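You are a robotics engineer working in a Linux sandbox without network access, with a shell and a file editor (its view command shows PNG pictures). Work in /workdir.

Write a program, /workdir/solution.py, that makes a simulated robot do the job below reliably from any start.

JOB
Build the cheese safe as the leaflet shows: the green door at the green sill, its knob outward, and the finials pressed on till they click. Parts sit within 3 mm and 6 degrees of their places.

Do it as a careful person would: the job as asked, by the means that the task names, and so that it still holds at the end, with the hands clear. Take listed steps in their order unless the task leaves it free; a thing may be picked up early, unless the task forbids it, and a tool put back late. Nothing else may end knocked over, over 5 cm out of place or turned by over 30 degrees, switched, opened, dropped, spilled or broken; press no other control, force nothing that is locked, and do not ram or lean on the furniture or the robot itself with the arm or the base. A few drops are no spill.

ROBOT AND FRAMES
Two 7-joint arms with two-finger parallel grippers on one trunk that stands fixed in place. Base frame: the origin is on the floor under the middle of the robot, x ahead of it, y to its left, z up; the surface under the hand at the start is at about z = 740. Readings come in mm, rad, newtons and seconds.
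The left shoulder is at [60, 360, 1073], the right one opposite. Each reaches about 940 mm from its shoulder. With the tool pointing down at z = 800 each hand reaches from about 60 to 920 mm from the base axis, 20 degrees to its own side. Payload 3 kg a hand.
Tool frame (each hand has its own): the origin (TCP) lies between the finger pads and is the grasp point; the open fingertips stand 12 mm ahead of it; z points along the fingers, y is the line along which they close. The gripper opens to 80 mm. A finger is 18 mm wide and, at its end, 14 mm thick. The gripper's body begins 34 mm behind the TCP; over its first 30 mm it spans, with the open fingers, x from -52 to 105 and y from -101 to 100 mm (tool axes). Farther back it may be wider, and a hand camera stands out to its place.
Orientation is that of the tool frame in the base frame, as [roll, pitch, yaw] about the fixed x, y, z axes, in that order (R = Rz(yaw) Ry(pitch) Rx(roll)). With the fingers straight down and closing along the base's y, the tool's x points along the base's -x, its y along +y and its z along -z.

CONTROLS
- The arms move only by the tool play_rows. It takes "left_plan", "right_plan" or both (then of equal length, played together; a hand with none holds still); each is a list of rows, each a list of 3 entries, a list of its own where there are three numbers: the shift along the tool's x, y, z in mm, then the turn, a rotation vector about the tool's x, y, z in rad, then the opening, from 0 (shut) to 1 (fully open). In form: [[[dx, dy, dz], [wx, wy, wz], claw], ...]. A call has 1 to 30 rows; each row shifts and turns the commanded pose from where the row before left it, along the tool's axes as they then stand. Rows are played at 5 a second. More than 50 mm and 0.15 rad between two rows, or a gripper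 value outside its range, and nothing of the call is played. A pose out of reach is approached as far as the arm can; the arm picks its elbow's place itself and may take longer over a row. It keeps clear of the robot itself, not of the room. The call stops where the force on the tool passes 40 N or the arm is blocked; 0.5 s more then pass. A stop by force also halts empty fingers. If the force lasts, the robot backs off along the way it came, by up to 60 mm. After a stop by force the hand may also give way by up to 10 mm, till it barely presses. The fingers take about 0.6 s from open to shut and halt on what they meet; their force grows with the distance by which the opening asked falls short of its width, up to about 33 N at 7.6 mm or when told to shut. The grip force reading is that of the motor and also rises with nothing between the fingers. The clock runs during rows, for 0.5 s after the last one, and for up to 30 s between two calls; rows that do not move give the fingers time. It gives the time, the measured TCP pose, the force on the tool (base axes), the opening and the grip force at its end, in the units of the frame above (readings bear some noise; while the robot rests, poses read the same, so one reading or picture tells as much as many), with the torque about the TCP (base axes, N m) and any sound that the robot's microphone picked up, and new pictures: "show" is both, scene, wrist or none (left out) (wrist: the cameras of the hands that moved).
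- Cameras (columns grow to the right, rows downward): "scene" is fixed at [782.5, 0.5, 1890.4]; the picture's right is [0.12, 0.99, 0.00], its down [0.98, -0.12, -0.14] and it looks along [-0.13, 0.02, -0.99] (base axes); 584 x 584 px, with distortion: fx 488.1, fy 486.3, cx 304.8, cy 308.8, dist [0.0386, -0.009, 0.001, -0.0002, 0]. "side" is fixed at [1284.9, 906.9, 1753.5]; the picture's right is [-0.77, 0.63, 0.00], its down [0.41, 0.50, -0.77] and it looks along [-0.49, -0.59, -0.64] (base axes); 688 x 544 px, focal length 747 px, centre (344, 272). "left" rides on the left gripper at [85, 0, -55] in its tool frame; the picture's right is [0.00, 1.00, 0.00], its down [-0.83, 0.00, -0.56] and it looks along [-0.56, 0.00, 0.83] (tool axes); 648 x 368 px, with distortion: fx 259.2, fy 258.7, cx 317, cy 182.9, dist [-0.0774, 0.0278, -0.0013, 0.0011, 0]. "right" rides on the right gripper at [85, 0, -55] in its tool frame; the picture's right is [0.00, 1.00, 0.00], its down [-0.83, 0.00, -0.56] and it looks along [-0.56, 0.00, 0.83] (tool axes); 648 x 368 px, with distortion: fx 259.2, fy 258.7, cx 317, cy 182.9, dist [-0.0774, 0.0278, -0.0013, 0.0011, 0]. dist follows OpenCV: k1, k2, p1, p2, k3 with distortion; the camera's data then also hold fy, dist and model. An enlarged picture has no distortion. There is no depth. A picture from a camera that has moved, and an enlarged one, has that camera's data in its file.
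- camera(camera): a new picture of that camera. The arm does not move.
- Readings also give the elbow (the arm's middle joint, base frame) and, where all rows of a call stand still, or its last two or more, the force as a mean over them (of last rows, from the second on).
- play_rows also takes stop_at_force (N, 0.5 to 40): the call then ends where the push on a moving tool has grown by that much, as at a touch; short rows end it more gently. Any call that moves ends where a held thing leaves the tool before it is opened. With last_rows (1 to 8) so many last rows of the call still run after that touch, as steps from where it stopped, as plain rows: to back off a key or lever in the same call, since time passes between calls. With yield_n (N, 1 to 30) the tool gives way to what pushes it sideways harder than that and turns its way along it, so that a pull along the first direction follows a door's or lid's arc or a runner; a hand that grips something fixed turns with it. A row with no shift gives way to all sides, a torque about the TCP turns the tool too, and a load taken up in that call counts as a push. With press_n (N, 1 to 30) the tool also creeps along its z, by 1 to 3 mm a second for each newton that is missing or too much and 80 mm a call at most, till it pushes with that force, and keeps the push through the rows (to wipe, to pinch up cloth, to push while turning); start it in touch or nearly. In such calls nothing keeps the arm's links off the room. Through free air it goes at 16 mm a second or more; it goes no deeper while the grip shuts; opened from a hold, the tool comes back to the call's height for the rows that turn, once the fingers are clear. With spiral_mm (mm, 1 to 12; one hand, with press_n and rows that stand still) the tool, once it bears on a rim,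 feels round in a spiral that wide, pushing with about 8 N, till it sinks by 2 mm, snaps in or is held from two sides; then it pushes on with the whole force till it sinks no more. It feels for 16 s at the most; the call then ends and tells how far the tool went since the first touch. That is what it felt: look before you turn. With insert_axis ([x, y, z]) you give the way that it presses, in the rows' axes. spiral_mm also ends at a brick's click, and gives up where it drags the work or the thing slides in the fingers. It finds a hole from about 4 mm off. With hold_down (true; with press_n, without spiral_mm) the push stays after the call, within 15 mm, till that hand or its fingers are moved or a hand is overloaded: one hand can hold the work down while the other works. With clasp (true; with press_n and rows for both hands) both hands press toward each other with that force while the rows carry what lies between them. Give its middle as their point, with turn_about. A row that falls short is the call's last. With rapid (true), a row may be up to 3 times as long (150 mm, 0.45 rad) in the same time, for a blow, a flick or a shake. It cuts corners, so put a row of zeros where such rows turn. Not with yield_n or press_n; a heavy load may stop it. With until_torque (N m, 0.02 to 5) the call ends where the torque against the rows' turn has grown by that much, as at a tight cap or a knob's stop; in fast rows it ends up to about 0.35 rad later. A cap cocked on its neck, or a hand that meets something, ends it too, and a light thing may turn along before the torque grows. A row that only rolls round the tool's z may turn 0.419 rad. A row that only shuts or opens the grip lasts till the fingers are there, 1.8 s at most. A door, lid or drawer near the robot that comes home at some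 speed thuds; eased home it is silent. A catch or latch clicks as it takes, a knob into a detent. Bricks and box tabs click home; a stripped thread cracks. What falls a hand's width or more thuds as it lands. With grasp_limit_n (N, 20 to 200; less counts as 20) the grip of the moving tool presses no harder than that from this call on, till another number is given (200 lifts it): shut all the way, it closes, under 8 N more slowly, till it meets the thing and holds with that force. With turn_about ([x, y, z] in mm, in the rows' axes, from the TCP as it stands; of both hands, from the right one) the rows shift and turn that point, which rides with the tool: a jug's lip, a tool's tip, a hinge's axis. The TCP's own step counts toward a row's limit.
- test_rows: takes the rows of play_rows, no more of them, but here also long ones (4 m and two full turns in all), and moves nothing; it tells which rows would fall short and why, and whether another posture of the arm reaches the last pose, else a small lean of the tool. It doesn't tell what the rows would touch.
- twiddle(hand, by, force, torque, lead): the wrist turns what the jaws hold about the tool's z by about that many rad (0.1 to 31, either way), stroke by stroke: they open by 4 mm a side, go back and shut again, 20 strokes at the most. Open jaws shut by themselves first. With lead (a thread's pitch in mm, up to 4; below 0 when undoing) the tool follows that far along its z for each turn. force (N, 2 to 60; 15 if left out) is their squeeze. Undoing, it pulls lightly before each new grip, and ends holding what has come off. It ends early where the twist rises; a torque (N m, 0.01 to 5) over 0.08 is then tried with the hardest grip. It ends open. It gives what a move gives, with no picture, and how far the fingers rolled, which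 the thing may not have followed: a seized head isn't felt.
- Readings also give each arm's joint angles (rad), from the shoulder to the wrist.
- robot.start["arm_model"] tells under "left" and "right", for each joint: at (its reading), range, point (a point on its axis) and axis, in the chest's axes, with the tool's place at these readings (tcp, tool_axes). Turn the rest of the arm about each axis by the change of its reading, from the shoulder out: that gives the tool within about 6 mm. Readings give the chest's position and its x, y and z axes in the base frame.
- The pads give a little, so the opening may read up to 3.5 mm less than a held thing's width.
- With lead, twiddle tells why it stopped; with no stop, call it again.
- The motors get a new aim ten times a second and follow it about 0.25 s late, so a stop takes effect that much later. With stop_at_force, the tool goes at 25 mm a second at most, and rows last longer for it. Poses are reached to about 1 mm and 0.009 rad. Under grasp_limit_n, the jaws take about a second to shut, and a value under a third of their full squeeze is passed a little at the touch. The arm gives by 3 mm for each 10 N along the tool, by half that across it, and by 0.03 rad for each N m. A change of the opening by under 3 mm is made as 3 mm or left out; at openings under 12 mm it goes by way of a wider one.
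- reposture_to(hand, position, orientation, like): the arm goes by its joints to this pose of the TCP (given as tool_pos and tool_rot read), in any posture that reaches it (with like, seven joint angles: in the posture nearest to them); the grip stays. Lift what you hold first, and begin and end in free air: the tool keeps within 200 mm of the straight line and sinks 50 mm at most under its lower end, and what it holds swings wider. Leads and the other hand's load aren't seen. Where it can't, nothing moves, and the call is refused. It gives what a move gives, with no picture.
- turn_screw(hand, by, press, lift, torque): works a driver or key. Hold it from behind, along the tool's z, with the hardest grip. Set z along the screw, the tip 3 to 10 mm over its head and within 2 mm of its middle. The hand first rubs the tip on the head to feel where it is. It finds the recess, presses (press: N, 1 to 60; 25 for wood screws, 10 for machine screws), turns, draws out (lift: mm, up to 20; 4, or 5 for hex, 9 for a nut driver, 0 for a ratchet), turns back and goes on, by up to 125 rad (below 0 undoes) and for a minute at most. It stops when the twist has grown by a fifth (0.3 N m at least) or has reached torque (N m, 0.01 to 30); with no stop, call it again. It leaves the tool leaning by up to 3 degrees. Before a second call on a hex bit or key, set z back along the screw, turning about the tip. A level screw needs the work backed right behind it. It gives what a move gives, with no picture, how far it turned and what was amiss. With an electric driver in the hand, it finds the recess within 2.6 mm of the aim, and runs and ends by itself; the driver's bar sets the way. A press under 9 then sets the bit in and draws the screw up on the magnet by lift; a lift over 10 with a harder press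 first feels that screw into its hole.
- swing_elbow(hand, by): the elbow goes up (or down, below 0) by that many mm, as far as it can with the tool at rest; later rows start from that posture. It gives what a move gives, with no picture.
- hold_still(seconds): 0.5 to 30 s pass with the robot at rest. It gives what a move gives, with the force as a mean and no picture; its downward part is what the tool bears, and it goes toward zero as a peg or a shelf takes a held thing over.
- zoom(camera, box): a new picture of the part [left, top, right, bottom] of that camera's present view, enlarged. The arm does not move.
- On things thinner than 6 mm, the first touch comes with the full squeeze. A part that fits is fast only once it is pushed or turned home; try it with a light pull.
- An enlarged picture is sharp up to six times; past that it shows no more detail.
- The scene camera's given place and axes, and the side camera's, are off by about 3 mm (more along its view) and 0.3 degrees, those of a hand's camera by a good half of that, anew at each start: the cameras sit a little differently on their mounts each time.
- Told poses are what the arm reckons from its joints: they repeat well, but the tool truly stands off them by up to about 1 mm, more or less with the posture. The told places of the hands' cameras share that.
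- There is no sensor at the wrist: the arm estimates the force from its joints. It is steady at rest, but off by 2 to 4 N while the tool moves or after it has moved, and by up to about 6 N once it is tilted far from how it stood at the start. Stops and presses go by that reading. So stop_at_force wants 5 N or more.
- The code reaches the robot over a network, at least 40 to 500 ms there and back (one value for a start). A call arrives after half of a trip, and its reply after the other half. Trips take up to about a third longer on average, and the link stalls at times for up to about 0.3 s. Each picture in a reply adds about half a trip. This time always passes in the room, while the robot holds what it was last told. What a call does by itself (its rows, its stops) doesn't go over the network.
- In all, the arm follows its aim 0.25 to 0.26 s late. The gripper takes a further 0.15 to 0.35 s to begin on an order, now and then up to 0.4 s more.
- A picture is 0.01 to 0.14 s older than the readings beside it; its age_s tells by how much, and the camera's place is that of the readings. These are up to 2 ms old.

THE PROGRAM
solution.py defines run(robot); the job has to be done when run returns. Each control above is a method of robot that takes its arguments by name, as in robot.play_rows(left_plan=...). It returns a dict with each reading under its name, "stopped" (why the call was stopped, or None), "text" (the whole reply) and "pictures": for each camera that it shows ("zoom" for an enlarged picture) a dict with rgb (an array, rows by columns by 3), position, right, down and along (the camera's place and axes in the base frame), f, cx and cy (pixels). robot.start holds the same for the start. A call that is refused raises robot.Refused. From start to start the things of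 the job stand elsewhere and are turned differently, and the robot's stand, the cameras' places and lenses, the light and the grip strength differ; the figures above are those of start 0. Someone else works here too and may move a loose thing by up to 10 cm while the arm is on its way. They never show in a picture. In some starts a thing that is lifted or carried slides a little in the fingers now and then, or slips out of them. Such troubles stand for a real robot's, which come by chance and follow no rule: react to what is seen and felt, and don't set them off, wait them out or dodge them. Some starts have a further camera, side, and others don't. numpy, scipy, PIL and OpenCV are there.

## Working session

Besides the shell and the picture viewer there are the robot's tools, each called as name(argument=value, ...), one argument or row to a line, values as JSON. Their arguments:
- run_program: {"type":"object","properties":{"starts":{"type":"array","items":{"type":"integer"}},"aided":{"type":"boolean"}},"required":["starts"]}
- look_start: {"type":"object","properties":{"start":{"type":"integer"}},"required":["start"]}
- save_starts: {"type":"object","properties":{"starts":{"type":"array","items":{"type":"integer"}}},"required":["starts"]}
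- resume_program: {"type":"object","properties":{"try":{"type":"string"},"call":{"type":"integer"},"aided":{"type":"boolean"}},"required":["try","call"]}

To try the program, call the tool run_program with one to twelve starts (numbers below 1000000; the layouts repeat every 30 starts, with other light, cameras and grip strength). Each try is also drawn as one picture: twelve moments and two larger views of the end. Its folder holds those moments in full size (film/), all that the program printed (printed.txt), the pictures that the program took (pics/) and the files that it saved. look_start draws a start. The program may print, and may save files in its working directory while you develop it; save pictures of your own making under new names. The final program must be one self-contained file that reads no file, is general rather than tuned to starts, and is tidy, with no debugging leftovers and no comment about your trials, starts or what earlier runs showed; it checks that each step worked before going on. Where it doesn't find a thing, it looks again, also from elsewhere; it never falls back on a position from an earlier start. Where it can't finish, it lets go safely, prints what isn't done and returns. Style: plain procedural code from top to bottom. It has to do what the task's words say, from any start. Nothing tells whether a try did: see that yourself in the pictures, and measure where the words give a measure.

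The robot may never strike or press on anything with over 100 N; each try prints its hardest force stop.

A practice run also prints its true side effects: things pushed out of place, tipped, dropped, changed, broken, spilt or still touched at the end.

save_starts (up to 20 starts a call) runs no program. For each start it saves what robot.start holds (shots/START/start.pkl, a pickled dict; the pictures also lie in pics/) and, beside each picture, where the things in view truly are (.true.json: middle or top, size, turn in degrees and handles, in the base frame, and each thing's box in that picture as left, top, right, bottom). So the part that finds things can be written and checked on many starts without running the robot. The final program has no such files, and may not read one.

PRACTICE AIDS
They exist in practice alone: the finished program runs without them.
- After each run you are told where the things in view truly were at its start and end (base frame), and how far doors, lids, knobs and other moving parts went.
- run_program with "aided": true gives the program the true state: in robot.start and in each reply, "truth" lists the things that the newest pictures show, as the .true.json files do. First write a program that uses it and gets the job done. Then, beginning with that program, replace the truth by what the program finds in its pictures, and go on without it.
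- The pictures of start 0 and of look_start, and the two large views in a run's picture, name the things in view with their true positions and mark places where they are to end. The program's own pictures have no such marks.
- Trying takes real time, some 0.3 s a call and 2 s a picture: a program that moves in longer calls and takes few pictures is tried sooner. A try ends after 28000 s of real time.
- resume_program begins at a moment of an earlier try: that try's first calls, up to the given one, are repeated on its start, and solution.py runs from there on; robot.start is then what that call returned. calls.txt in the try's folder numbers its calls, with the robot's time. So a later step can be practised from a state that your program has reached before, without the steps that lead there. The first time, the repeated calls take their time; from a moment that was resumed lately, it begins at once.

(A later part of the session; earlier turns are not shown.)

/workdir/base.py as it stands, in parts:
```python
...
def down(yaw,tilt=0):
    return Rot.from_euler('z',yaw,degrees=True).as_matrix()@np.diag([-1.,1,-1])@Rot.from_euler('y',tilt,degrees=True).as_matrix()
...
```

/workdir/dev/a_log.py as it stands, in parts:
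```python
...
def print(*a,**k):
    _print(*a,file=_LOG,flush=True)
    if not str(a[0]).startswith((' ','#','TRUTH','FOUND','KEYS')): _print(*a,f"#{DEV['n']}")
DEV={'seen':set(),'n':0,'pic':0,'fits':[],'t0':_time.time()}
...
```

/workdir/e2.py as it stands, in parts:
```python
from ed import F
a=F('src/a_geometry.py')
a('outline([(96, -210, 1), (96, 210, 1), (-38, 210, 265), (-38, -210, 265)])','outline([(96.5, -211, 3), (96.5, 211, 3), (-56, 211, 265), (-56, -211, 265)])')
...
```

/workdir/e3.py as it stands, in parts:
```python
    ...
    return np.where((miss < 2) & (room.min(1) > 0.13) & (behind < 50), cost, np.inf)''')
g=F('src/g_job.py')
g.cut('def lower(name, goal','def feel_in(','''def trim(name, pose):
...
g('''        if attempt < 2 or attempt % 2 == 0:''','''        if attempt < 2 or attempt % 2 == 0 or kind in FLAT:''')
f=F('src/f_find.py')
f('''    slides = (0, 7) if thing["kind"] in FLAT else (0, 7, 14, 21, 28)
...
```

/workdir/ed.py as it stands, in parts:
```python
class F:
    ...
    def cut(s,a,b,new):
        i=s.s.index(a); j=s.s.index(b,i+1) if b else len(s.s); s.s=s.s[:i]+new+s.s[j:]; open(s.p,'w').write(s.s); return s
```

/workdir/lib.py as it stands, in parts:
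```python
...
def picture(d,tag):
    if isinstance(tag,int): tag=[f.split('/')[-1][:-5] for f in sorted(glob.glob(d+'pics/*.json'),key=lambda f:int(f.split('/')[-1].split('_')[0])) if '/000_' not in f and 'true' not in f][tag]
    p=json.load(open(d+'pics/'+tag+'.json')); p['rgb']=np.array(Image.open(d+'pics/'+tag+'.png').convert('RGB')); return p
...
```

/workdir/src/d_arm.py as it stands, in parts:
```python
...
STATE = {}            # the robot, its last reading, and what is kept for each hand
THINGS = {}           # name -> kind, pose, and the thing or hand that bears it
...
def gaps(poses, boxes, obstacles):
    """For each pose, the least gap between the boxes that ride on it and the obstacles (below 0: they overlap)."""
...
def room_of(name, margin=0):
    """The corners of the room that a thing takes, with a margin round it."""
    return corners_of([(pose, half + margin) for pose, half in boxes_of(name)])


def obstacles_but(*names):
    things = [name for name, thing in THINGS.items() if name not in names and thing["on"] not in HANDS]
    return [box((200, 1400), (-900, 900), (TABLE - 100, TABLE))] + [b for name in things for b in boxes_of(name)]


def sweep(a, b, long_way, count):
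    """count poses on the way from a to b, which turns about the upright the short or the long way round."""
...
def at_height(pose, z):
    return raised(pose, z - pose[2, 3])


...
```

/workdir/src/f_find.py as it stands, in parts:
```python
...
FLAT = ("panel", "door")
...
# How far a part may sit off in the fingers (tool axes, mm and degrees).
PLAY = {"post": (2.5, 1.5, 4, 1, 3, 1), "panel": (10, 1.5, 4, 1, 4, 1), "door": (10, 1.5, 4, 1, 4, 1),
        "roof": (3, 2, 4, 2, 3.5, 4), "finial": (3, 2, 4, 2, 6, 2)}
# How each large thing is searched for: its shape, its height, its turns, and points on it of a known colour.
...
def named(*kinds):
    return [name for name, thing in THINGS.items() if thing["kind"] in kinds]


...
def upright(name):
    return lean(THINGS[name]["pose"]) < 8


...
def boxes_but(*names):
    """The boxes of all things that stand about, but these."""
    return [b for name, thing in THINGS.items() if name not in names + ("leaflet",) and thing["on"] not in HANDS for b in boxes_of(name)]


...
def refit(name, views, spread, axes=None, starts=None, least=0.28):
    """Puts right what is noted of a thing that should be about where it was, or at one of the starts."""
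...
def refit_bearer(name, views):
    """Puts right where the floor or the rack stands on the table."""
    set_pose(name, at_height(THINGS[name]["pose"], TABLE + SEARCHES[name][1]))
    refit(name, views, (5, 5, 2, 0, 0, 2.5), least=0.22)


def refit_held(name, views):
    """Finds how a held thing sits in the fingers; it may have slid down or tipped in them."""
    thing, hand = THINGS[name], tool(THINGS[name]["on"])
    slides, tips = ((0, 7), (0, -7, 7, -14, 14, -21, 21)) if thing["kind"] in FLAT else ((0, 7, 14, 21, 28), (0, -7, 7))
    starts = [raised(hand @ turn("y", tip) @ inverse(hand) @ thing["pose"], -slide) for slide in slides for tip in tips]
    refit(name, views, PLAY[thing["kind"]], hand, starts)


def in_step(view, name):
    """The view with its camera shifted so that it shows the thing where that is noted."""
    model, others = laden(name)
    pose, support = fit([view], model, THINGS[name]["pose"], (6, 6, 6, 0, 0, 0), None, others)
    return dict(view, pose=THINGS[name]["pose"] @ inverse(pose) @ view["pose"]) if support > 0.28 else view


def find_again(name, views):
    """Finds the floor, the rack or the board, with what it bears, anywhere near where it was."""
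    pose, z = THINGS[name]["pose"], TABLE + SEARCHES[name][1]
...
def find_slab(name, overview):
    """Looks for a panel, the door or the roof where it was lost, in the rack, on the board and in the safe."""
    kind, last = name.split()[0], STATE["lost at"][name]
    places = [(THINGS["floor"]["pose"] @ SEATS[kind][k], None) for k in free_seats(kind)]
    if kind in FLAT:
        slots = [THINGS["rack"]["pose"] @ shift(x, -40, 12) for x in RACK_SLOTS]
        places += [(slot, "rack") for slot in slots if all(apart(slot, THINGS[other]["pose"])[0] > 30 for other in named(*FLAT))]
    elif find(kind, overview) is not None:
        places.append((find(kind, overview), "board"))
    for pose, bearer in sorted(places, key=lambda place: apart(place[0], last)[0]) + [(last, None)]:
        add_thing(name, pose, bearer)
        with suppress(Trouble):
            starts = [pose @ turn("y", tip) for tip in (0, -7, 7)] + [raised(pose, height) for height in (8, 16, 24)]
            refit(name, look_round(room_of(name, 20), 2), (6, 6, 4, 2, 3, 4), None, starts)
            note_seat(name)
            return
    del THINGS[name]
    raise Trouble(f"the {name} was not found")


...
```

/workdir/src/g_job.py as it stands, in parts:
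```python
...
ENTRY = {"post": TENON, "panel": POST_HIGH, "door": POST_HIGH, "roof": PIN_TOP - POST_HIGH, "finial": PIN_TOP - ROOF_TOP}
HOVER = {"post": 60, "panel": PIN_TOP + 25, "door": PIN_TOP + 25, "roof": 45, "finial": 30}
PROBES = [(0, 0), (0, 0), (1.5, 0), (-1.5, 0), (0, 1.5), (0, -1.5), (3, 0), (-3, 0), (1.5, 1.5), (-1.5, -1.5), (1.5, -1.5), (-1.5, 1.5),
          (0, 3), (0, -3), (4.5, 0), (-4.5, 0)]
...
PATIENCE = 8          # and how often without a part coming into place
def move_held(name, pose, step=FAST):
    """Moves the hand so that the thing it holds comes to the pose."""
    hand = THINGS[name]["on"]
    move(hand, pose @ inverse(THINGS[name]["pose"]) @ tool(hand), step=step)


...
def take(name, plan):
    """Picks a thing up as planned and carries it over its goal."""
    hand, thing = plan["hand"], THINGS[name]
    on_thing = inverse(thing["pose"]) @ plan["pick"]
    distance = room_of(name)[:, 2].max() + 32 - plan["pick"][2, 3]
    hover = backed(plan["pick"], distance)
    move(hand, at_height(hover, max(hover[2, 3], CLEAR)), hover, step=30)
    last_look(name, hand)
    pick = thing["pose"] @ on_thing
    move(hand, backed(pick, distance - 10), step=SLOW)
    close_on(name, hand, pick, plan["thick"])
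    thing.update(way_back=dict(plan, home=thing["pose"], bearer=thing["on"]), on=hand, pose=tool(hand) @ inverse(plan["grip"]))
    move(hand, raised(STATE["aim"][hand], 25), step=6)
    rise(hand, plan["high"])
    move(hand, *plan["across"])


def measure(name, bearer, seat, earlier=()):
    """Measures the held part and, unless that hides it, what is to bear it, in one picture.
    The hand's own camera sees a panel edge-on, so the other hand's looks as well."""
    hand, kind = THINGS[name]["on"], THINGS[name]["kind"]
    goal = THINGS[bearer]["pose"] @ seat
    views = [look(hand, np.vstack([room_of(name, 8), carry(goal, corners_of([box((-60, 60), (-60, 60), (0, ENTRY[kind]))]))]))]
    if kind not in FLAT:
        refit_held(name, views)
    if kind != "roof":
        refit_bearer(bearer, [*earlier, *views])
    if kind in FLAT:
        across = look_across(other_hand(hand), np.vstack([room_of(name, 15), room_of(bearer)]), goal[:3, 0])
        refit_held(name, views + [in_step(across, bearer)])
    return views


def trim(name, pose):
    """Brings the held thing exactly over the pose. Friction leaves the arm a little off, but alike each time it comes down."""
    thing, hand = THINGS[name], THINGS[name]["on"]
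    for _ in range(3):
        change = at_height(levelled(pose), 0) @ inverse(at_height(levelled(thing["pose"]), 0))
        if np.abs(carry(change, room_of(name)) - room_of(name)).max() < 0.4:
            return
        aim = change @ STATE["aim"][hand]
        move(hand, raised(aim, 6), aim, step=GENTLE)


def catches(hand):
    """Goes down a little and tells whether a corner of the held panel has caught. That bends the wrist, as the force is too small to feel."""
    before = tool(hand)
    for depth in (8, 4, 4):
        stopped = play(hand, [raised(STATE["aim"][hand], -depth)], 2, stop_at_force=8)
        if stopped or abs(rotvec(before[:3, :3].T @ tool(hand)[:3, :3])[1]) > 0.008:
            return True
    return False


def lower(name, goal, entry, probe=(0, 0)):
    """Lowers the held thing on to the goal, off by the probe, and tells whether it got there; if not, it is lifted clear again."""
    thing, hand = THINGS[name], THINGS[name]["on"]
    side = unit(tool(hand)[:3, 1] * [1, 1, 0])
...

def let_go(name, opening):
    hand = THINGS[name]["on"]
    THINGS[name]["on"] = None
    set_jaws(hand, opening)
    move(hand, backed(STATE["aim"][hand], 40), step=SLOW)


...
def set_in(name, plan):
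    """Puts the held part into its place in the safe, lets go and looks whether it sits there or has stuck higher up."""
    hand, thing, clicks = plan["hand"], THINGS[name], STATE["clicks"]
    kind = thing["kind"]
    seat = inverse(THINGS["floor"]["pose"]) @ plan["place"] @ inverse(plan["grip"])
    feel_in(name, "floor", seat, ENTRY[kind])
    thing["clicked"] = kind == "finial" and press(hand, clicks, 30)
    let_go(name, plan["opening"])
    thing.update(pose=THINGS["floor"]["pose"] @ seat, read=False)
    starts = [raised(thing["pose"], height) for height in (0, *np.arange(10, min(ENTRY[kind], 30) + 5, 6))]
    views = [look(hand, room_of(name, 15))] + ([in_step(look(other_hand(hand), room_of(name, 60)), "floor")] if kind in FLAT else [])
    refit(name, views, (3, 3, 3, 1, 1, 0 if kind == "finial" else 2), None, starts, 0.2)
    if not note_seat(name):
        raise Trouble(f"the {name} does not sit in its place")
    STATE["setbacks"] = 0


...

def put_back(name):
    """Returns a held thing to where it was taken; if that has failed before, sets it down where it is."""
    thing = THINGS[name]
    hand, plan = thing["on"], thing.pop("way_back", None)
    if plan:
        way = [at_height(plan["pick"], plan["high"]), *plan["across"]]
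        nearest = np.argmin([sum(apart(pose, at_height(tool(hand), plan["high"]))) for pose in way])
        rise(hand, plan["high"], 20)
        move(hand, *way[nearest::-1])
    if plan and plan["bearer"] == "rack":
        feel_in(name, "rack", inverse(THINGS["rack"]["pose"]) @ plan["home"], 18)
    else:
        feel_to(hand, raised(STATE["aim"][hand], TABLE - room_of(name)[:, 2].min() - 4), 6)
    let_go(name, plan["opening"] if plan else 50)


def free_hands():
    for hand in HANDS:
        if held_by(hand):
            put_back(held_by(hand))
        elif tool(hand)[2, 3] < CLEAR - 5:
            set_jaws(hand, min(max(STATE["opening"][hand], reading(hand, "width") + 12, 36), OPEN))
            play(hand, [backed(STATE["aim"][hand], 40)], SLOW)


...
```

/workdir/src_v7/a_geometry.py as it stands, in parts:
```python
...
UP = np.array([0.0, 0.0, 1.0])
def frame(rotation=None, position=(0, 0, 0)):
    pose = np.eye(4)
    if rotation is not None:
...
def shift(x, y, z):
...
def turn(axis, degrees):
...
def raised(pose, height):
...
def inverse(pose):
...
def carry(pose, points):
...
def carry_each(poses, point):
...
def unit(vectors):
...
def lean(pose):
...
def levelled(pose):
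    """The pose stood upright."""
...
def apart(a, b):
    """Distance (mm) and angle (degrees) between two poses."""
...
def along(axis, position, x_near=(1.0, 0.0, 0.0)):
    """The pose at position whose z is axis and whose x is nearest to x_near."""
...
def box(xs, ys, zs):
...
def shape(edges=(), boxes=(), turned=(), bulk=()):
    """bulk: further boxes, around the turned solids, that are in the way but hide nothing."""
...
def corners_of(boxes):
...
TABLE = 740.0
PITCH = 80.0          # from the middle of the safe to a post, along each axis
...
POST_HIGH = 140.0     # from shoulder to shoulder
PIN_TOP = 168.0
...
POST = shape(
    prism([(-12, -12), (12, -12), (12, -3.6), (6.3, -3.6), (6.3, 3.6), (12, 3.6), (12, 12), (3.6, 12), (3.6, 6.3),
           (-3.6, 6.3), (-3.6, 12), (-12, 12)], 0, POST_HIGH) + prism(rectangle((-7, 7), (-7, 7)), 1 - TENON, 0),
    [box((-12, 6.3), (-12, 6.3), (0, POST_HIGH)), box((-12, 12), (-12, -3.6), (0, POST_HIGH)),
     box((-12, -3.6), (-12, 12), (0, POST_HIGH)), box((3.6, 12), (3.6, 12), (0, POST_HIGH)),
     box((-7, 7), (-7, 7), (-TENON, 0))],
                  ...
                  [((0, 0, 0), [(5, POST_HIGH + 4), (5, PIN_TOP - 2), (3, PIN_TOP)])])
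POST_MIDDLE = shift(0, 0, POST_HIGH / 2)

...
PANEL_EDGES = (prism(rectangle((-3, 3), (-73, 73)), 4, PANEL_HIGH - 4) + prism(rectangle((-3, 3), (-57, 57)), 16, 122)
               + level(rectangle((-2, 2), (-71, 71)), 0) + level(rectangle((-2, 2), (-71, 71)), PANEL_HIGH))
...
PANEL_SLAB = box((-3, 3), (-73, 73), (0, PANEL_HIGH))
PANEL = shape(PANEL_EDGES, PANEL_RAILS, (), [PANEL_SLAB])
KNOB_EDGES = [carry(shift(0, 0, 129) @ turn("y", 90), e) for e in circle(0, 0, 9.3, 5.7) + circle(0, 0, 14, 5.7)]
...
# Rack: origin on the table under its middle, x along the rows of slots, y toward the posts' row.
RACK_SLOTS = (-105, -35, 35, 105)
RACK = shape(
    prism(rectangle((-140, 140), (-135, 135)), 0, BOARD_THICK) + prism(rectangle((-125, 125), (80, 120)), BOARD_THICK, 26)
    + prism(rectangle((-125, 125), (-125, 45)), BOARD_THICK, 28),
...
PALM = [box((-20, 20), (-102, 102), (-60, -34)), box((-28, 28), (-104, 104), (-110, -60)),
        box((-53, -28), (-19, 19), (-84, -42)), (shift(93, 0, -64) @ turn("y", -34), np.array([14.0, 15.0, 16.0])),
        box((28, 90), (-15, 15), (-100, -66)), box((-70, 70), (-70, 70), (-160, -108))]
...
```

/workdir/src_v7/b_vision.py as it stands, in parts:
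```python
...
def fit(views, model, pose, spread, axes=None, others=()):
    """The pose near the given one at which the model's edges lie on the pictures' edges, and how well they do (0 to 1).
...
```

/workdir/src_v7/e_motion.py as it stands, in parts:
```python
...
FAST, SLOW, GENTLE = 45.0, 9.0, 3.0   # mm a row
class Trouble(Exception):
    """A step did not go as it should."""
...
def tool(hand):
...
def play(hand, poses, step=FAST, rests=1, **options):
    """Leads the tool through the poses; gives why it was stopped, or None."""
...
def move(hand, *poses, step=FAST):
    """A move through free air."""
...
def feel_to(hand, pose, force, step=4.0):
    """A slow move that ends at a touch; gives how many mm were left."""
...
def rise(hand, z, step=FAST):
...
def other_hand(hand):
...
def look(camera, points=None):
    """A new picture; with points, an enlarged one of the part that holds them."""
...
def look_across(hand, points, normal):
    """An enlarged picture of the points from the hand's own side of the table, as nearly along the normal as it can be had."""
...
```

View /workdir/pics/a.png

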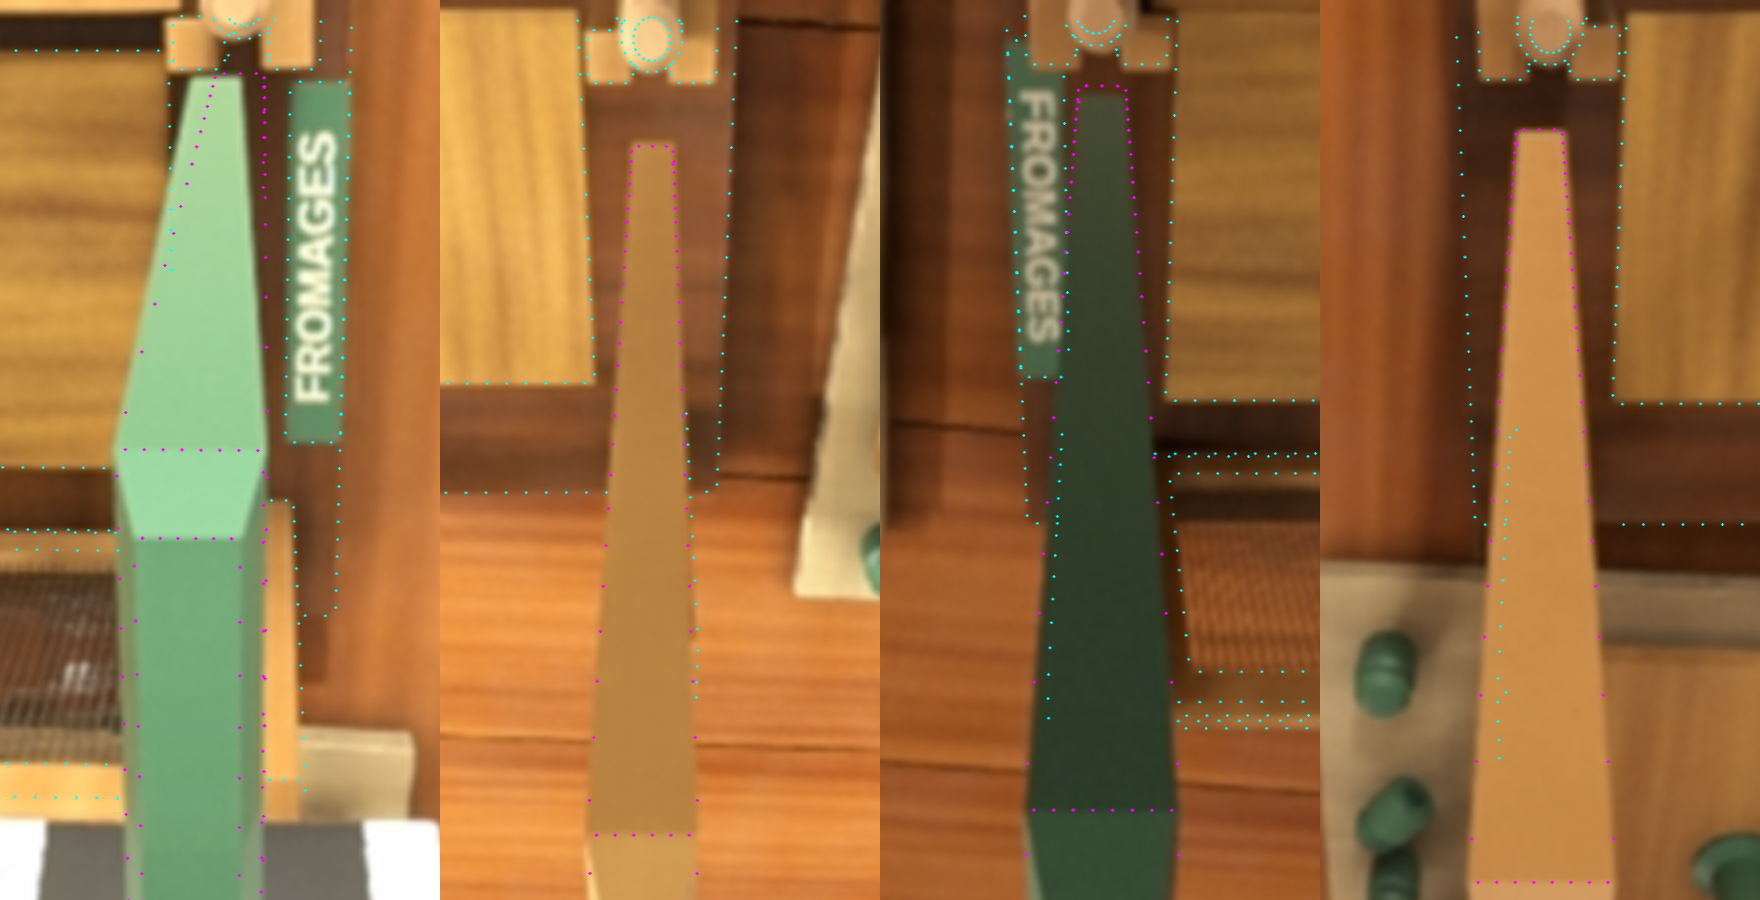

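```bash
cd /workdir && cat > e4.py <<'E'
from ed import F
f=F('src/f_find.py')
f.cut('def refit_held(name','def in_step(','''def refit_held(name, views):
    """Finds how a held thing sits in the fingers; it may have slid down or tipped in them, and a panel may have swung."""
    thing, hand = THINGS[name], tool(THINGS[name]["on"])

    def starts(tips, slides, runs=(0,)):
        return [raised(hand @ turn("y", tip) @ shift(run, 0, 0) @ inverse(hand) @ thing["pose"], -slide)
                for run in runs for slide in slides for tip in tips]

    if thing["kind"] not in FLAT:
        return refit(name, views, PLAY[thing["kind"]], hand, starts((0, -7, 7), (0, 7, 14, 21, 28)))
    try:
        refit(name, views, PLAY["panel"], hand, starts((0, -7, 7), (0, 7)), 0.38)
    except Trouble:
        refit(name, views, PLAY["panel"], hand, starts(sorted(range(-49, 50, 7), key=abs), (0, 8), (0, -17, 17)))


''')
f('''PLAY = {"post": (2.5, 1.5, 4, 1, 3, 1), "panel": (10, 1.5, 4, 1, 4, 1), "door": (10, 1.5, 4, 1, 4, 1),
        "roof": (3, 2, 4, 2, 3.5, 4), "finial": (3, 2, 4, 2, 6, 2)}''','''PLAY = {"post": (2.5, 1.5, 4, 1, 3, 1), "panel": (10, 1.5, 4, 1, 4, 1), "roof": (3, 2, 4, 2, 3.5, 4), "finial": (3, 2, 4, 2, 6, 2)}''')
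f('''(6, 6, 4, 2, 3, 4), None, starts)''','''(6, 6, 4, 2, 3, 4), None, starts, 0.32)''')
g=F('src/g_job.py')
g.cut('def measure(name, bearer','def let_go(','''def measure(name, bearer, seat, earlier=()):
    """Measures the held part and, unless that hides it, what is to bear it, in one picture."""
    hand, kind = THINGS[name]["on"], THINGS[name]["kind"]
    mouth = carry(THINGS[bearer]["pose"] @ seat, corners_of([box((-60, 60), (-60, 60), (0, ENTRY[kind]))]))
    views = [look(hand, np.vstack([room_of(name, 8), mouth]))]
    refit_held(name, views)
    if kind != "roof":
        refit_bearer(bearer, [*earlier, *views])
    return views


def measure_panel(name, bearer):
    """Measures a held panel and what is to bear it. The other hand's camera sees its face; its own sees it
    edge-on, which tells best where it is sideways."""
    hand = THINGS[name]["on"]
    own = look(hand)
    refit_bearer(bearer, [own])
    across = look_across(other_hand(hand), np.vstack([room_of(name, 30), room_of(bearer)]), THINGS[name]["pose"][:3, 0])
    refit_held(name, [own, in_step(across, bearer)])
    refit(name, [own], (0, 3, 0, 2, 0, 1.5), tool(hand), least=0)


def between_posts(seat, hand):
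    """A panel's seat put right to where the tops of its two posts are seen, as these may lean a little."""
    tops = []
    for end in carry(seat, [(0, -PITCH, 0), (0, PITCH, 0)]):
        post = min(named("post"), key=lambda name: np.linalg.norm(THINGS[name]["pose"][:3, 3] - end))
        pose = THINGS[post]["pose"]
        view = look(hand, carry(pose, corners_of([box((-25, 25), (-25, 25), (100, PIN_TOP))])))
        seen, support = fit([view], POST_TOP, pose, (3, 3, 0, 0, 0, 2), None, boxes_but(post))
        tops.append((seen if support > 0.4 else pose)[:3, 3])
    return along(UP, np.mean(tops, 0), np.cross(tops[1] - tops[0], UP))


def come_over(name, pose):
    """Brings the held thing down exactly to a pose, and tells whether nothing was in its way.
    Friction leaves the arm a little off, but alike each time it comes down."""
    thing, hand = THINGS[name], THINGS[name]["on"]
    if feel_to(hand, pose @ inverse(thing["pose"]) @ tool(hand), 10) > 2.5:
        return False
    for _ in range(3):
        change = at_height(levelled(pose), 0) @ inverse(at_height(levelled(thing["pose"]), 0))
        if np.abs(carry(change, room_of(name)) - room_of(name)).max() < 0.4:
            break
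        aim = change @ STATE["aim"][hand]
        move(hand, raised(aim, 6), aim, step=GENTLE)
    return True


def enters(name, bearer):
    """Lowers a held panel a little and looks whether both corners went down.
    One that catches turns it in the fingers, with a force too small to feel."""
    thing, hand = THINGS[name], THINGS[name]["on"]
    before = carry(thing["pose"], PANEL_FEET)
    if feel_to(hand, raised(STATE["aim"][hand], -12), 8, 2) > 3:
        return False
    measure_panel(name, bearer)
    return (before - carry(thing["pose"], PANEL_FEET))[:, 2].min() > 9.5


def lower(name, goal, entry, started=lambda: True):
    """Lowers the held thing on to the goal and tells whether it got there; if not, it is lifted clear again."""
    thing, hand = THINGS[name], THINGS[name]["on"]
    if come_over(name, raised(goal, entry + 4)) and started():
        feel_to(hand, raised(STATE["aim"][hand], goal[2, 3] - thing["pose"][2, 3] - 9), 8)
    height = thing["pose"][2, 3] - goal[2, 3]
    if abs(height) > 6:
        move(hand, raised(STATE["aim"][hand], max(HOVER[thing["kind"]] - height, 6)), step=SLOW)
    if height < -6:
        raise Trouble(f"there is nothing under the {name}")
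    return height < 6


def feel_in(name, bearer, seat, entry):
    """Brings a held post, roof or finial into a seat; after a miss it is measured again and tried a little aside."""
    hand, kind = THINGS[name]["on"], THINGS[name]["kind"]
    from_high = measure(name, bearer, seat)
    for attempt, (ahead, aside) in enumerate(PROBES[:1] + PROBES):
        if attempt < 2 or attempt % 2 == 0:
            move_held(name, raised(THINGS[bearer]["pose"] @ seat, HOVER[kind] + 7 * (attempt % 3)), 25)
            measure(name, bearer, seat, from_high if kind == "finial" else [])
        side = unit(tool(hand)[:3, 1] * [1, 1, 0])
        if lower(name, shift(*(ahead * np.cross(side, UP) + aside * side)) @ THINGS[bearer]["pose"] @ seat, entry):
            return
    raise Trouble(f"the {name} would not go in")


def slide_in(name, bearer, seat, entry):
    """Brings a held panel into its grooves or its slot. It is measured from beside them, where it hides neither post."""
    thing, hand = THINGS[name], THINGS[name]["on"]
    for aside, ahead in PROBES:
        move_held(name, THINGS[bearer]["pose"] @ seat @ shift(40, 0, HOVER["panel"]), 25)
        measure_panel(name, bearer)
        goal = THINGS[bearer]["pose"] @ seat
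        if gaps((goal @ inverse(thing["pose"]) @ tool(hand))[None], PALM, obstacles_but(name))[0] < 0 or lean(thing["pose"]) > 18:
            raise Trouble(f"the {name} has swung in the fingers")
        goal = (between_posts(goal, hand) if bearer == "floor" else goal) @ shift(aside, ahead, 0)
        move_held(name, raised(goal, HOVER["panel"]), 20)
        if lower(name, goal, entry, partial(enters, name, bearer)):
            return
    raise Trouble(f"the {name} would not go in")


def straighten(name, slot):
    """Stands a panel that has swung in the fingers on its low corner, beside its slot in the rack, and rolls it upright."""
    thing, hand = THINGS[name], THINGS[name]["on"]
    foot = PANEL_FEET[carry(thing["pose"], PANEL_FEET)[:, 2].argmin()]
    inward = np.sign(carry(inverse(slot), THINGS["rack"]["pose"][:3, 3])[0])
    spot = carry(slot, foot + [20 * inward, 0, SLOT_DEEP])
    move(hand, shift(*(spot - carry(thing["pose"], foot)) * [1, 1, 0]) @ STATE["aim"][hand], step=20)
    if not 2 < feel_to(hand, raised(STATE["aim"][hand], spot[2] - carry(thing["pose"], foot)[2] - 10), 6) < 16:
        rise(hand, tool(hand)[2, 3] + 150, SLOW)
        raise Trouble(f"the {name} did not touch the rack where it should")
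    corner, start = thing["pose"] @ shift(*foot), STATE["aim"][hand]
    rolled = sweep(corner, levelled(corner), 0, 12) @ inverse(corner)
    play(hand, [frame(start[:3, :3], point) for point in carry_each(rolled, start[:3, 3])], GENTLE, press_n=12)
    thing["pose"] = rolled[-1] @ corner @ shift(*-foot)
    move(hand, raised(STATE["aim"][hand], HOVER["panel"] - SLOT_DEEP), step=20)


''')
g('''    feel_in(name, "floor", seat, ENTRY[kind])''','''    (slide_in if kind in FLAT else feel_in)(name, "floor", seat, ENTRY[kind])''')
g('''PROBES = [(0, 0), (0, 0), (1.5, 0),''','''PROBES = [(0, 0), (1.5, 0),''')
g.cut('def put_back(name)','def free_hands(','''def put_back(name):
    """Returns a held thing to where it was taken; if that has failed before, sets it down where it is."""
    thing = THINGS[name]
    hand, plan = thing["on"], thing["way_back"]
    if thing["kind"] not in FLAT or STATE["setbacks"] > PATIENCE:
        thing["way_back"] = None
    if plan:
        way = [at_height(plan["pick"], plan["high"]), *plan["across"]]
        nearest = np.argmin([sum(apart(pose, at_height(tool(hand), plan["high"]))) for pose in way])
        rise(hand, plan["high"] + max(tool(hand)[2, 3] - room_of(name)[:, 2].min() - plan["grip"][2, 3], 0), 20)
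        move(hand, *[at_height(pose, STATE["aim"][hand][2, 3]) for pose in way[nearest::-1]])
    if not plan or plan["bearer"] != "rack":
        feel_to(hand, raised(STATE["aim"][hand], TABLE - room_of(name)[:, 2].min() - 4), 6)
    elif thing["kind"] in FLAT:
        measure_panel(name, "rack")
        if lean(thing["pose"]) > 5:
            straighten(name, THINGS["rack"]["pose"] @ plan["home"])
        slide_in(name, "rack", plan["home"], SLOT_DEEP)
    else:
        feel_in(name, "rack", plan["home"], SLOT_DEEP)
    let_go(name, plan["opening"] if plan else 50)


''')
g('''way_back=dict(plan, home=thing["pose"], bearer=thing["on"])''','''way_back=dict(plan, home=inverse(THINGS["rack"]["pose"]) @ thing["pose"], bearer=thing["on"])''')
a=F('src/a_geometry.py')
a('''POST_MIDDLE = shift''','''POST_TOP = shape([np.maximum(e, (-99, -99, POST_HIGH - 35)) for e in POST["edges"] if e[:, 2].max() == POST_HIGH], POST["boxes"], POST["turned"])
POST_MIDDLE = shift''')
a('''PANEL = shape(PANEL_EDGES,''','''PANEL_FEET = np.array([(0.0, -72.0, 0.0), (0.0, 72.0, 0.0)])
PANEL = shape(PANEL_EDGES,''')
a('''RACK_SLOTS = (-105, -35, 35, 105)
''','''RACK_SLOTS = (-105, -35, 35, 105)
SLOT_DEEP = 16.0
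''')
E
python e4.py; cat > dev/l_lower.py <<'E'
_lower=lower
def lower(name,goal,entry,started=lambda:True):
    DEV['info']=''
    r=_lower(name,goal,entry,started)
    print(f"    LOWER {name} {r} {DEV['info']}")
    if not r: print(f"miss {name} {DEV['info']}")
    return r
_enters=enters
def enters(name,bearer):
    b=carry(THINGS[name]["pose"], PANEL_FEET); r=_enters(name,bearer)
    DEV['info']+=f" enters {(b-carry(THINGS[name]['pose'], PANEL_FEET))[:,2].round(1).tolist()}"
    return r
_bp=between_posts
def between_posts(seat,hand):
    P=_bp(seat,hand); print('    between',(carry(inverse(seat)@P,PANEL_FEET)-PANEL_FEET)[:,:2].round(1).tolist()); return P
E
cat > dev/p_probe.py <<'E'
_slide_in=slide_in
def slide_in(name,bearer,seat,entry):
    thing=THINGS[name]; hand=thing['on']
    if bearer=='floor':
        for k,off in enumerate((0,1,-1,1.8,-1.8)):
            move_held(name, THINGS[bearer]["pose"] @ seat @ shift(40, 0, HOVER["panel"]), 25)
            measure_panel(name,bearer)
            goal=between_posts(THINGS[bearer]["pose"] @ seat,hand)
            move_held(name, raised(goal@shift(off,0,0), HOVER["panel"]), 20)
            DEV['info']=''
            ok=come_over(name,raised(goal@shift(off,0,0),entry+4))
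            lat=carry(inverse(goal)@thing['pose'],PANEL_FEET)[:,0].round(1).tolist()
            ok=ok and enters(name,bearer)
            print(f"    PROBE {name} {hand[0]} off{off} {lat} {ok} {DEV['info']}")
            move(hand, raised(STATE["aim"][hand], 60), step=SLOW)
    _slide_in(name,bearer,seat,entry)
E
cat > dev/s_swing.py <<'E'
_take=take
def take(name,plan):
    thing,hand=THINGS[name],plan['hand']
    if thing['kind'] not in FLAT or name in DEV.setdefault('swung',[]): return _take(name,plan)
    DEV['swung'].append(name); across=plan['across']
    _take(name,dict(plan,across=[at_height(plan['pick'],plan['high'])]))
    thing['way_back']['across']=across
    slot=THINGS['rack']['pose']@thing['way_back']['home']; grip=inverse(thing['pose'])@tool(hand)
    far=np.argmax(np.linalg.norm(carry(thing['pose'],PANEL_FEET)-tool(hand)[:3,3],axis=1)); k=len(DEV['swung'])
    foot=PANEL_FEET[far if k!=2 else 1-far]; angle=(35,20,15,42)[k-1]
    inward = np.sign(carry(inverse(slot), THINGS["rack"]["pose"][:3, 3])[0])
    base=slot@shift(20*inward,0,SLOT_DEEP)
    move_held(name,raised(base,180)); move_held(name,raised(base,8),25); feel_to(hand,raised(STATE['aim'][hand],-14),6)
    start=STATE['aim'][hand]; corner=thing['pose']@shift(*foot); was=inverse(tool(hand))@thing['pose']
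    rolled=np.array([corner@turn('x',-np.sign(foot[1])*a)@inverse(corner) for a in np.linspace(0,angle,13)[1:]])
    play(hand,[frame(start[:3,:3],p) for p in carry_each(rolled,start[:3,3])],GENTLE,press_n=8)
    rise(hand,plan['high']+40,20); move(hand,*[raised(p,40) for p in across])
    print('SWUNG',name,angle)
E
./build.sh a c l s && python -c "
from lib import *
print(len(POST_TOP['edges']),POST_TOP['edges'][:,:,2].min())"
```

```text
2189 solution.py
24 105.0
```

run_program(
  starts=[16,24,25],
  aided=true,
)

```text
start 16: the program ran to its end; ended at 1167 s after 631 calls; force stops 2, the hardest at 40 N; side effects: none; picture: runs/035_start16/film.png
truly, at the start (base frame, mm): cheese safe floor middle [705.0, -62.0, 752.0], turned 98.0 degrees; grooved post middle [775.0, -245.0, 844.0], turned 90.0 degrees; grooved post middle [705.0, -245.0, 844.0], turned 180.0 degrees; grooved post middle [635.0, -245.0, 844.0], turned 90.0 degrees; grooved post middle [565.0, -245.0, 844.0], turned 0.0 degrees; gauze door middle [781.0, -385.0, 821.0], turned 90.0 degrees; gauze panel middle [705.0, -385.0, 821.0], turned 90.0 degrees; gauze panel middle [635.0, -385.0, 821.0], turned 90.0 degrees; gauze panel middle [565.0, -385.0, 821.0], turned 90.0 degrees; cheese safe roof middle [640.0, 205.0, 789.0], turned 90.0 degrees; wooden finial middle [788.0, 115.0, 768.0], turned 90.0 degrees; wooden finial middle [788.0, 175.0, 768.0], turned 90.0 degrees; wooden finial middle [788.0, 235.0, 768.0], turned 90.0 degrees; wooden finial middle [789.0, 311.0, 764.0], turned -11.0 degrees; roof board middle [670.0, 205.0, 751.0], turned 90.0 degrees; leaflet middle [405.0, 226.0, 873.0], turned 89.0 degrees
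truly, at the end (base frame, mm): cheese safe floor middle [642.0, -72.0, 752.0], turned 91.0 degrees; grooved post middle [561.0, 7.0, 842.0], turned -89.0 degrees; grooved post middle [722.0, -151.0, 842.0], turned 92.0 degrees; grooved post middle [721.0, 9.0, 842.0], turned -179.0 degrees; grooved post middle [563.0, -153.0, 842.0], turned -1.0 degrees; gauze door middle [728.0, -70.0, 833.0], turned 90.0 degrees; gauze panel middle [643.0, -153.0, 833.0], turned 1.0 degrees; gauze panel middle [642.0, 9.0, 833.0], turned 1.0 degrees; gauze panel middle [562.0, -72.0, 833.0], turned 91.0 degrees; cheese safe roof middle [642.0, -71.0, 932.0], turned -179.0 degrees; wooden finial middle [995.0, 109.0, 756.0], turned 127.0 degrees; wooden finial middle [879.0, 143.0, 752.0], turned 55.0 degrees; wooden finial middle [875.0, 265.0, 752.0], turned -68.0 degrees; wooden finial middle [722.0, -151.0, 933.0], turned 108.0 degrees; checked napkin middle [452.0, -484.0, 765.0], its own corners [[430.0, -482.0, 752.0], [431.0, -369.0, 744.0], [450.0, -597.0, 772.0], [417.0, -545.0, 740.0]], 19% lying open; copper jam pan middle [470.0, -960.0, 905.0], turned 90.0 degrees
SWUNG panel 2 35 #165
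SLID panel #169 s0.48 d[-0.0, 0.3, 5.7] r[-0.3, 0.5, 0.0] #169
SWUNG panel 3 20 #203
SWUNG panel 1 15 #242
SWUNG door 42 #283
Taking stock again: the roof slipped out of the fingers #320
Taking stock again: the finial 2 is not where it was #344
Taking stock again: the finial 3 is not where it was #396
Taking stock again: the finial 4 is not where it was #488
Taking stock again: no hand can look there #520
Taking stock again: no hand can look there #542
Taking stock again: no hand can look there #564
Taking stock again: no hand can look there #586
Taking stock again: no hand can look there #608
Taking stock again: no hand can look there #630
Not in place: finial 2, finial 3, finial 4 #631
calls 631 sim 1166.8 real 1367 #631

start 24: the program ran to its end; ended at 256 s after 101 calls; force stops 0; side effects: none; picture: runs/035_start24/film.png
truly, at the start (base frame, mm): cheese safe floor middle [637.0, -22.0, 752.0], turned 89.0 degrees; grooved post middle [725.0, -195.0, 844.0], turned 90.0 degrees; grooved post middle [655.0, -195.0, 844.0], turned 180.0 degrees; grooved post middle [585.0, -195.0, 844.0], turned 90.0 degrees; grooved post middle [515.0, -195.0, 844.0], turned 0.0 degrees; gauze door middle [731.0, -335.0, 821.0], turned 90.0 degrees; gauze panel middle [655.0, -335.0, 821.0], turned 90.0 degrees; gauze panel middle [585.0, -335.0, 821.0], turned 90.0 degrees; gauze panel middle [515.0, -335.0, 821.0], turned 90.0 degrees; cheese safe roof middle [598.0, 248.0, 789.0], turned 91.0 degrees; wooden finial middle [748.0, 161.0, 768.0], turned 91.0 degrees; wooden finial middle [747.0, 221.0, 768.0], turned 91.0 degrees; wooden finial middle [745.0, 281.0, 768.0], turned 91.0 degrees; wooden finial middle [744.0, 341.0, 768.0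], turned 91.0 degrees; roof board middle [628.0, 248.0, 751.0], turned 91.0 degrees; panel board middle [620.0, -295.0, 754.0], turned 90.0 degrees
truly, at the end (base frame, mm): cheese safe floor middle [637.0, -22.0, 752.0], turned 89.0 degrees; grooved post middle [725.0, -195.0, 844.0], turned 90.0 degrees; grooved post middle [655.0, -195.0, 844.0], turned 180.0 degrees; grooved post middle [585.0, -195.0, 844.0], turned 90.0 degrees; grooved post middle [515.0, -195.0, 844.0], turned 0.0 degrees; gauze door middle [731.0, -335.0, 821.0], turned 90.0 degrees; gauze panel middle [655.0, -335.0, 821.0], turned 90.0 degrees; gauze panel middle [585.0, -335.0, 821.0], turned 90.0 degrees; gauze panel middle [515.0, -335.0, 821.0], turned 90.0 degrees; cheese safe roof middle [598.0, 248.0, 789.0], turned 91.0 degrees; wooden finial middle [748.0, 161.0, 768.0], turned 91.0 degrees; wooden finial middle [747.0, 221.0, 768.0], turned 91.0 degrees; wooden finial middle [745.0, 281.0, 768.0], turned 91.0 degrees; wooden finial middle [744.0, 341.0, 768.0], turned 91.0 degrees; copper jam pan middle [420.0, -910.0, 905.0], turned 90.0 degrees; checked napkin middle [402.0, -434.0, 765.0], its own corners [[380.0, -432.0, 752.0], [381.0, -319.0, 744.0], [400.0, -547.0, 772.0], [367.0, -495.0, 740.0]], 19% lying open
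Taking stock again: no hand reaches there #17
Taking stock again: no hand reaches there #31
Taking stock again: no hand reaches there #45
Taking stock again: no hand reaches there #59
Taking stock again: no hand reaches there #73
Taking stock again: no hand reaches there #87
Taking stock again: no hand reaches there #101
Not in place: post 1, post 2, post 3, post 4, panel 1, panel 2, panel 3, door, roof, finial 1, finial 2, finial 3, finial 4 #101
calls 101 sim 246.6 real 284 #101

start 25: the program ran to its end; ended at 564 s after 284 calls; force stops 0; side effects: none; picture: runs/035_start25/film.png
truly, at the start (base frame, mm): cheese safe floor middle [657.0, -30.0, 752.0], turned -178.0 degrees; grooved post middle [775.0, -195.0, 844.0], turned 90.0 degrees; grooved post middle [705.0, -195.0, 844.0], turned 180.0 degrees; grooved post middle [635.0, -195.0, 844.0], turned 90.0 degrees; grooved post middle [565.0, -195.0, 844.0], turned 0.0 degrees; gauze door middle [781.0, -335.0, 821.0], turned 90.0 degrees; gauze panel middle [705.0, -335.0, 821.0], turned 90.0 degrees; gauze panel middle [635.0, -335.0, 821.0], turned 90.0 degrees; gauze panel middle [565.0, -335.0, 821.0], turned 90.0 degrees; cheese safe roof middle [640.0, 255.0, 789.0], turned 90.0 degrees; wooden finial middle [771.0, 90.0, 752.0], turned 88.0 degrees; wooden finial middle [783.0, 215.0, 764.0], turned 57.0 degrees; wooden finial middle [788.0, 285.0, 768.0], turned 90.0 degrees; wooden finial middle [802.0, 326.0, 764.0], turned -14.0 degrees; leaflet middle [397.0, 321.0, 873.0], turned 89.0 degrees; panel board middle [670.0, -295.0, 754.0], turned 90.0 degrees
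truly, at the end (base frame, mm): cheese safe floor middle [657.0, -30.0, 752.0], turned -178.0 degrees; grooved post middle [740.0, -108.0, 842.0], turned 92.0 degrees; grooved post middle [735.0, 52.0, 842.0], turned -177.0 degrees; grooved post middle [575.0, 48.0, 842.0], turned -88.0 degrees; grooved post middle [580.0, -113.0, 842.0], turned 0.0 degrees; gauze door middle [780.0, -335.0, 821.0], turned 90.0 degrees; gauze panel middle [879.0, -110.0, 749.0], turned 68.0 degrees; gauze panel middle [660.0, -111.0, 833.0], turned 2.0 degrees; gauze panel middle [565.0, -335.0, 821.0], turned 90.0 degrees; cheese safe roof middle [640.0, 255.0, 789.0], turned 90.0 degrees; wooden finial middle [763.0, 435.0, 752.0], turned 91.0 degrees; wooden finial middle [783.0, 215.0, 764.0], turned 57.0 degrees; wooden finial middle [788.0, 285.0, 768.0], turned 90.0 degrees; wooden finial middle [802.0, 326.0, 764.0], turned -14.0 degrees; copper jam pan middle [470.0, -910.0, 905.0], turned 90.0 degrees; checked napkin middle [452.0, -434.0, 765.0], its own corners [[430.0, -432.0, 752.0], [431.0, -319.0, 744.0], [450.0, -547.0, 772.0], [417.0, -495.0, 740.0]], 19% lying open
miss post 3  #63
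miss post 3  #70
miss post 3  #77
miss post 3  #82
miss post 3  #89
miss post 3  #93
miss post 3  #98
miss post 3  #104
miss post 3  #110
miss post 3  #113
miss post 2  #141
SWUNG panel 2 35 #214
SWUNG panel 3 20 #254
Taking stock again: the right hand did not get where it should: it fell short #263
Taking stock again: the right hand did not get where it should: it fell short #266
Taking stock again: the right hand did not get where it should: it fell short #268
Taking stock again: the right hand did not get where it should: it fell short #270
Taking stock again: the right hand did not get where it should: it fell short #272
Taking stock again: the right hand did not get where it should: it fell short #274
Taking stock again: the right hand did not get where it should: it fell short #276
While drawing back: the right hand did not get where it should: it fell short #278
Not in place: panel 1, panel 3, door, roof, finial 1, finial 2, finial 3, finial 4 #284
calls 284 sim 564.4 real 793 #284
```

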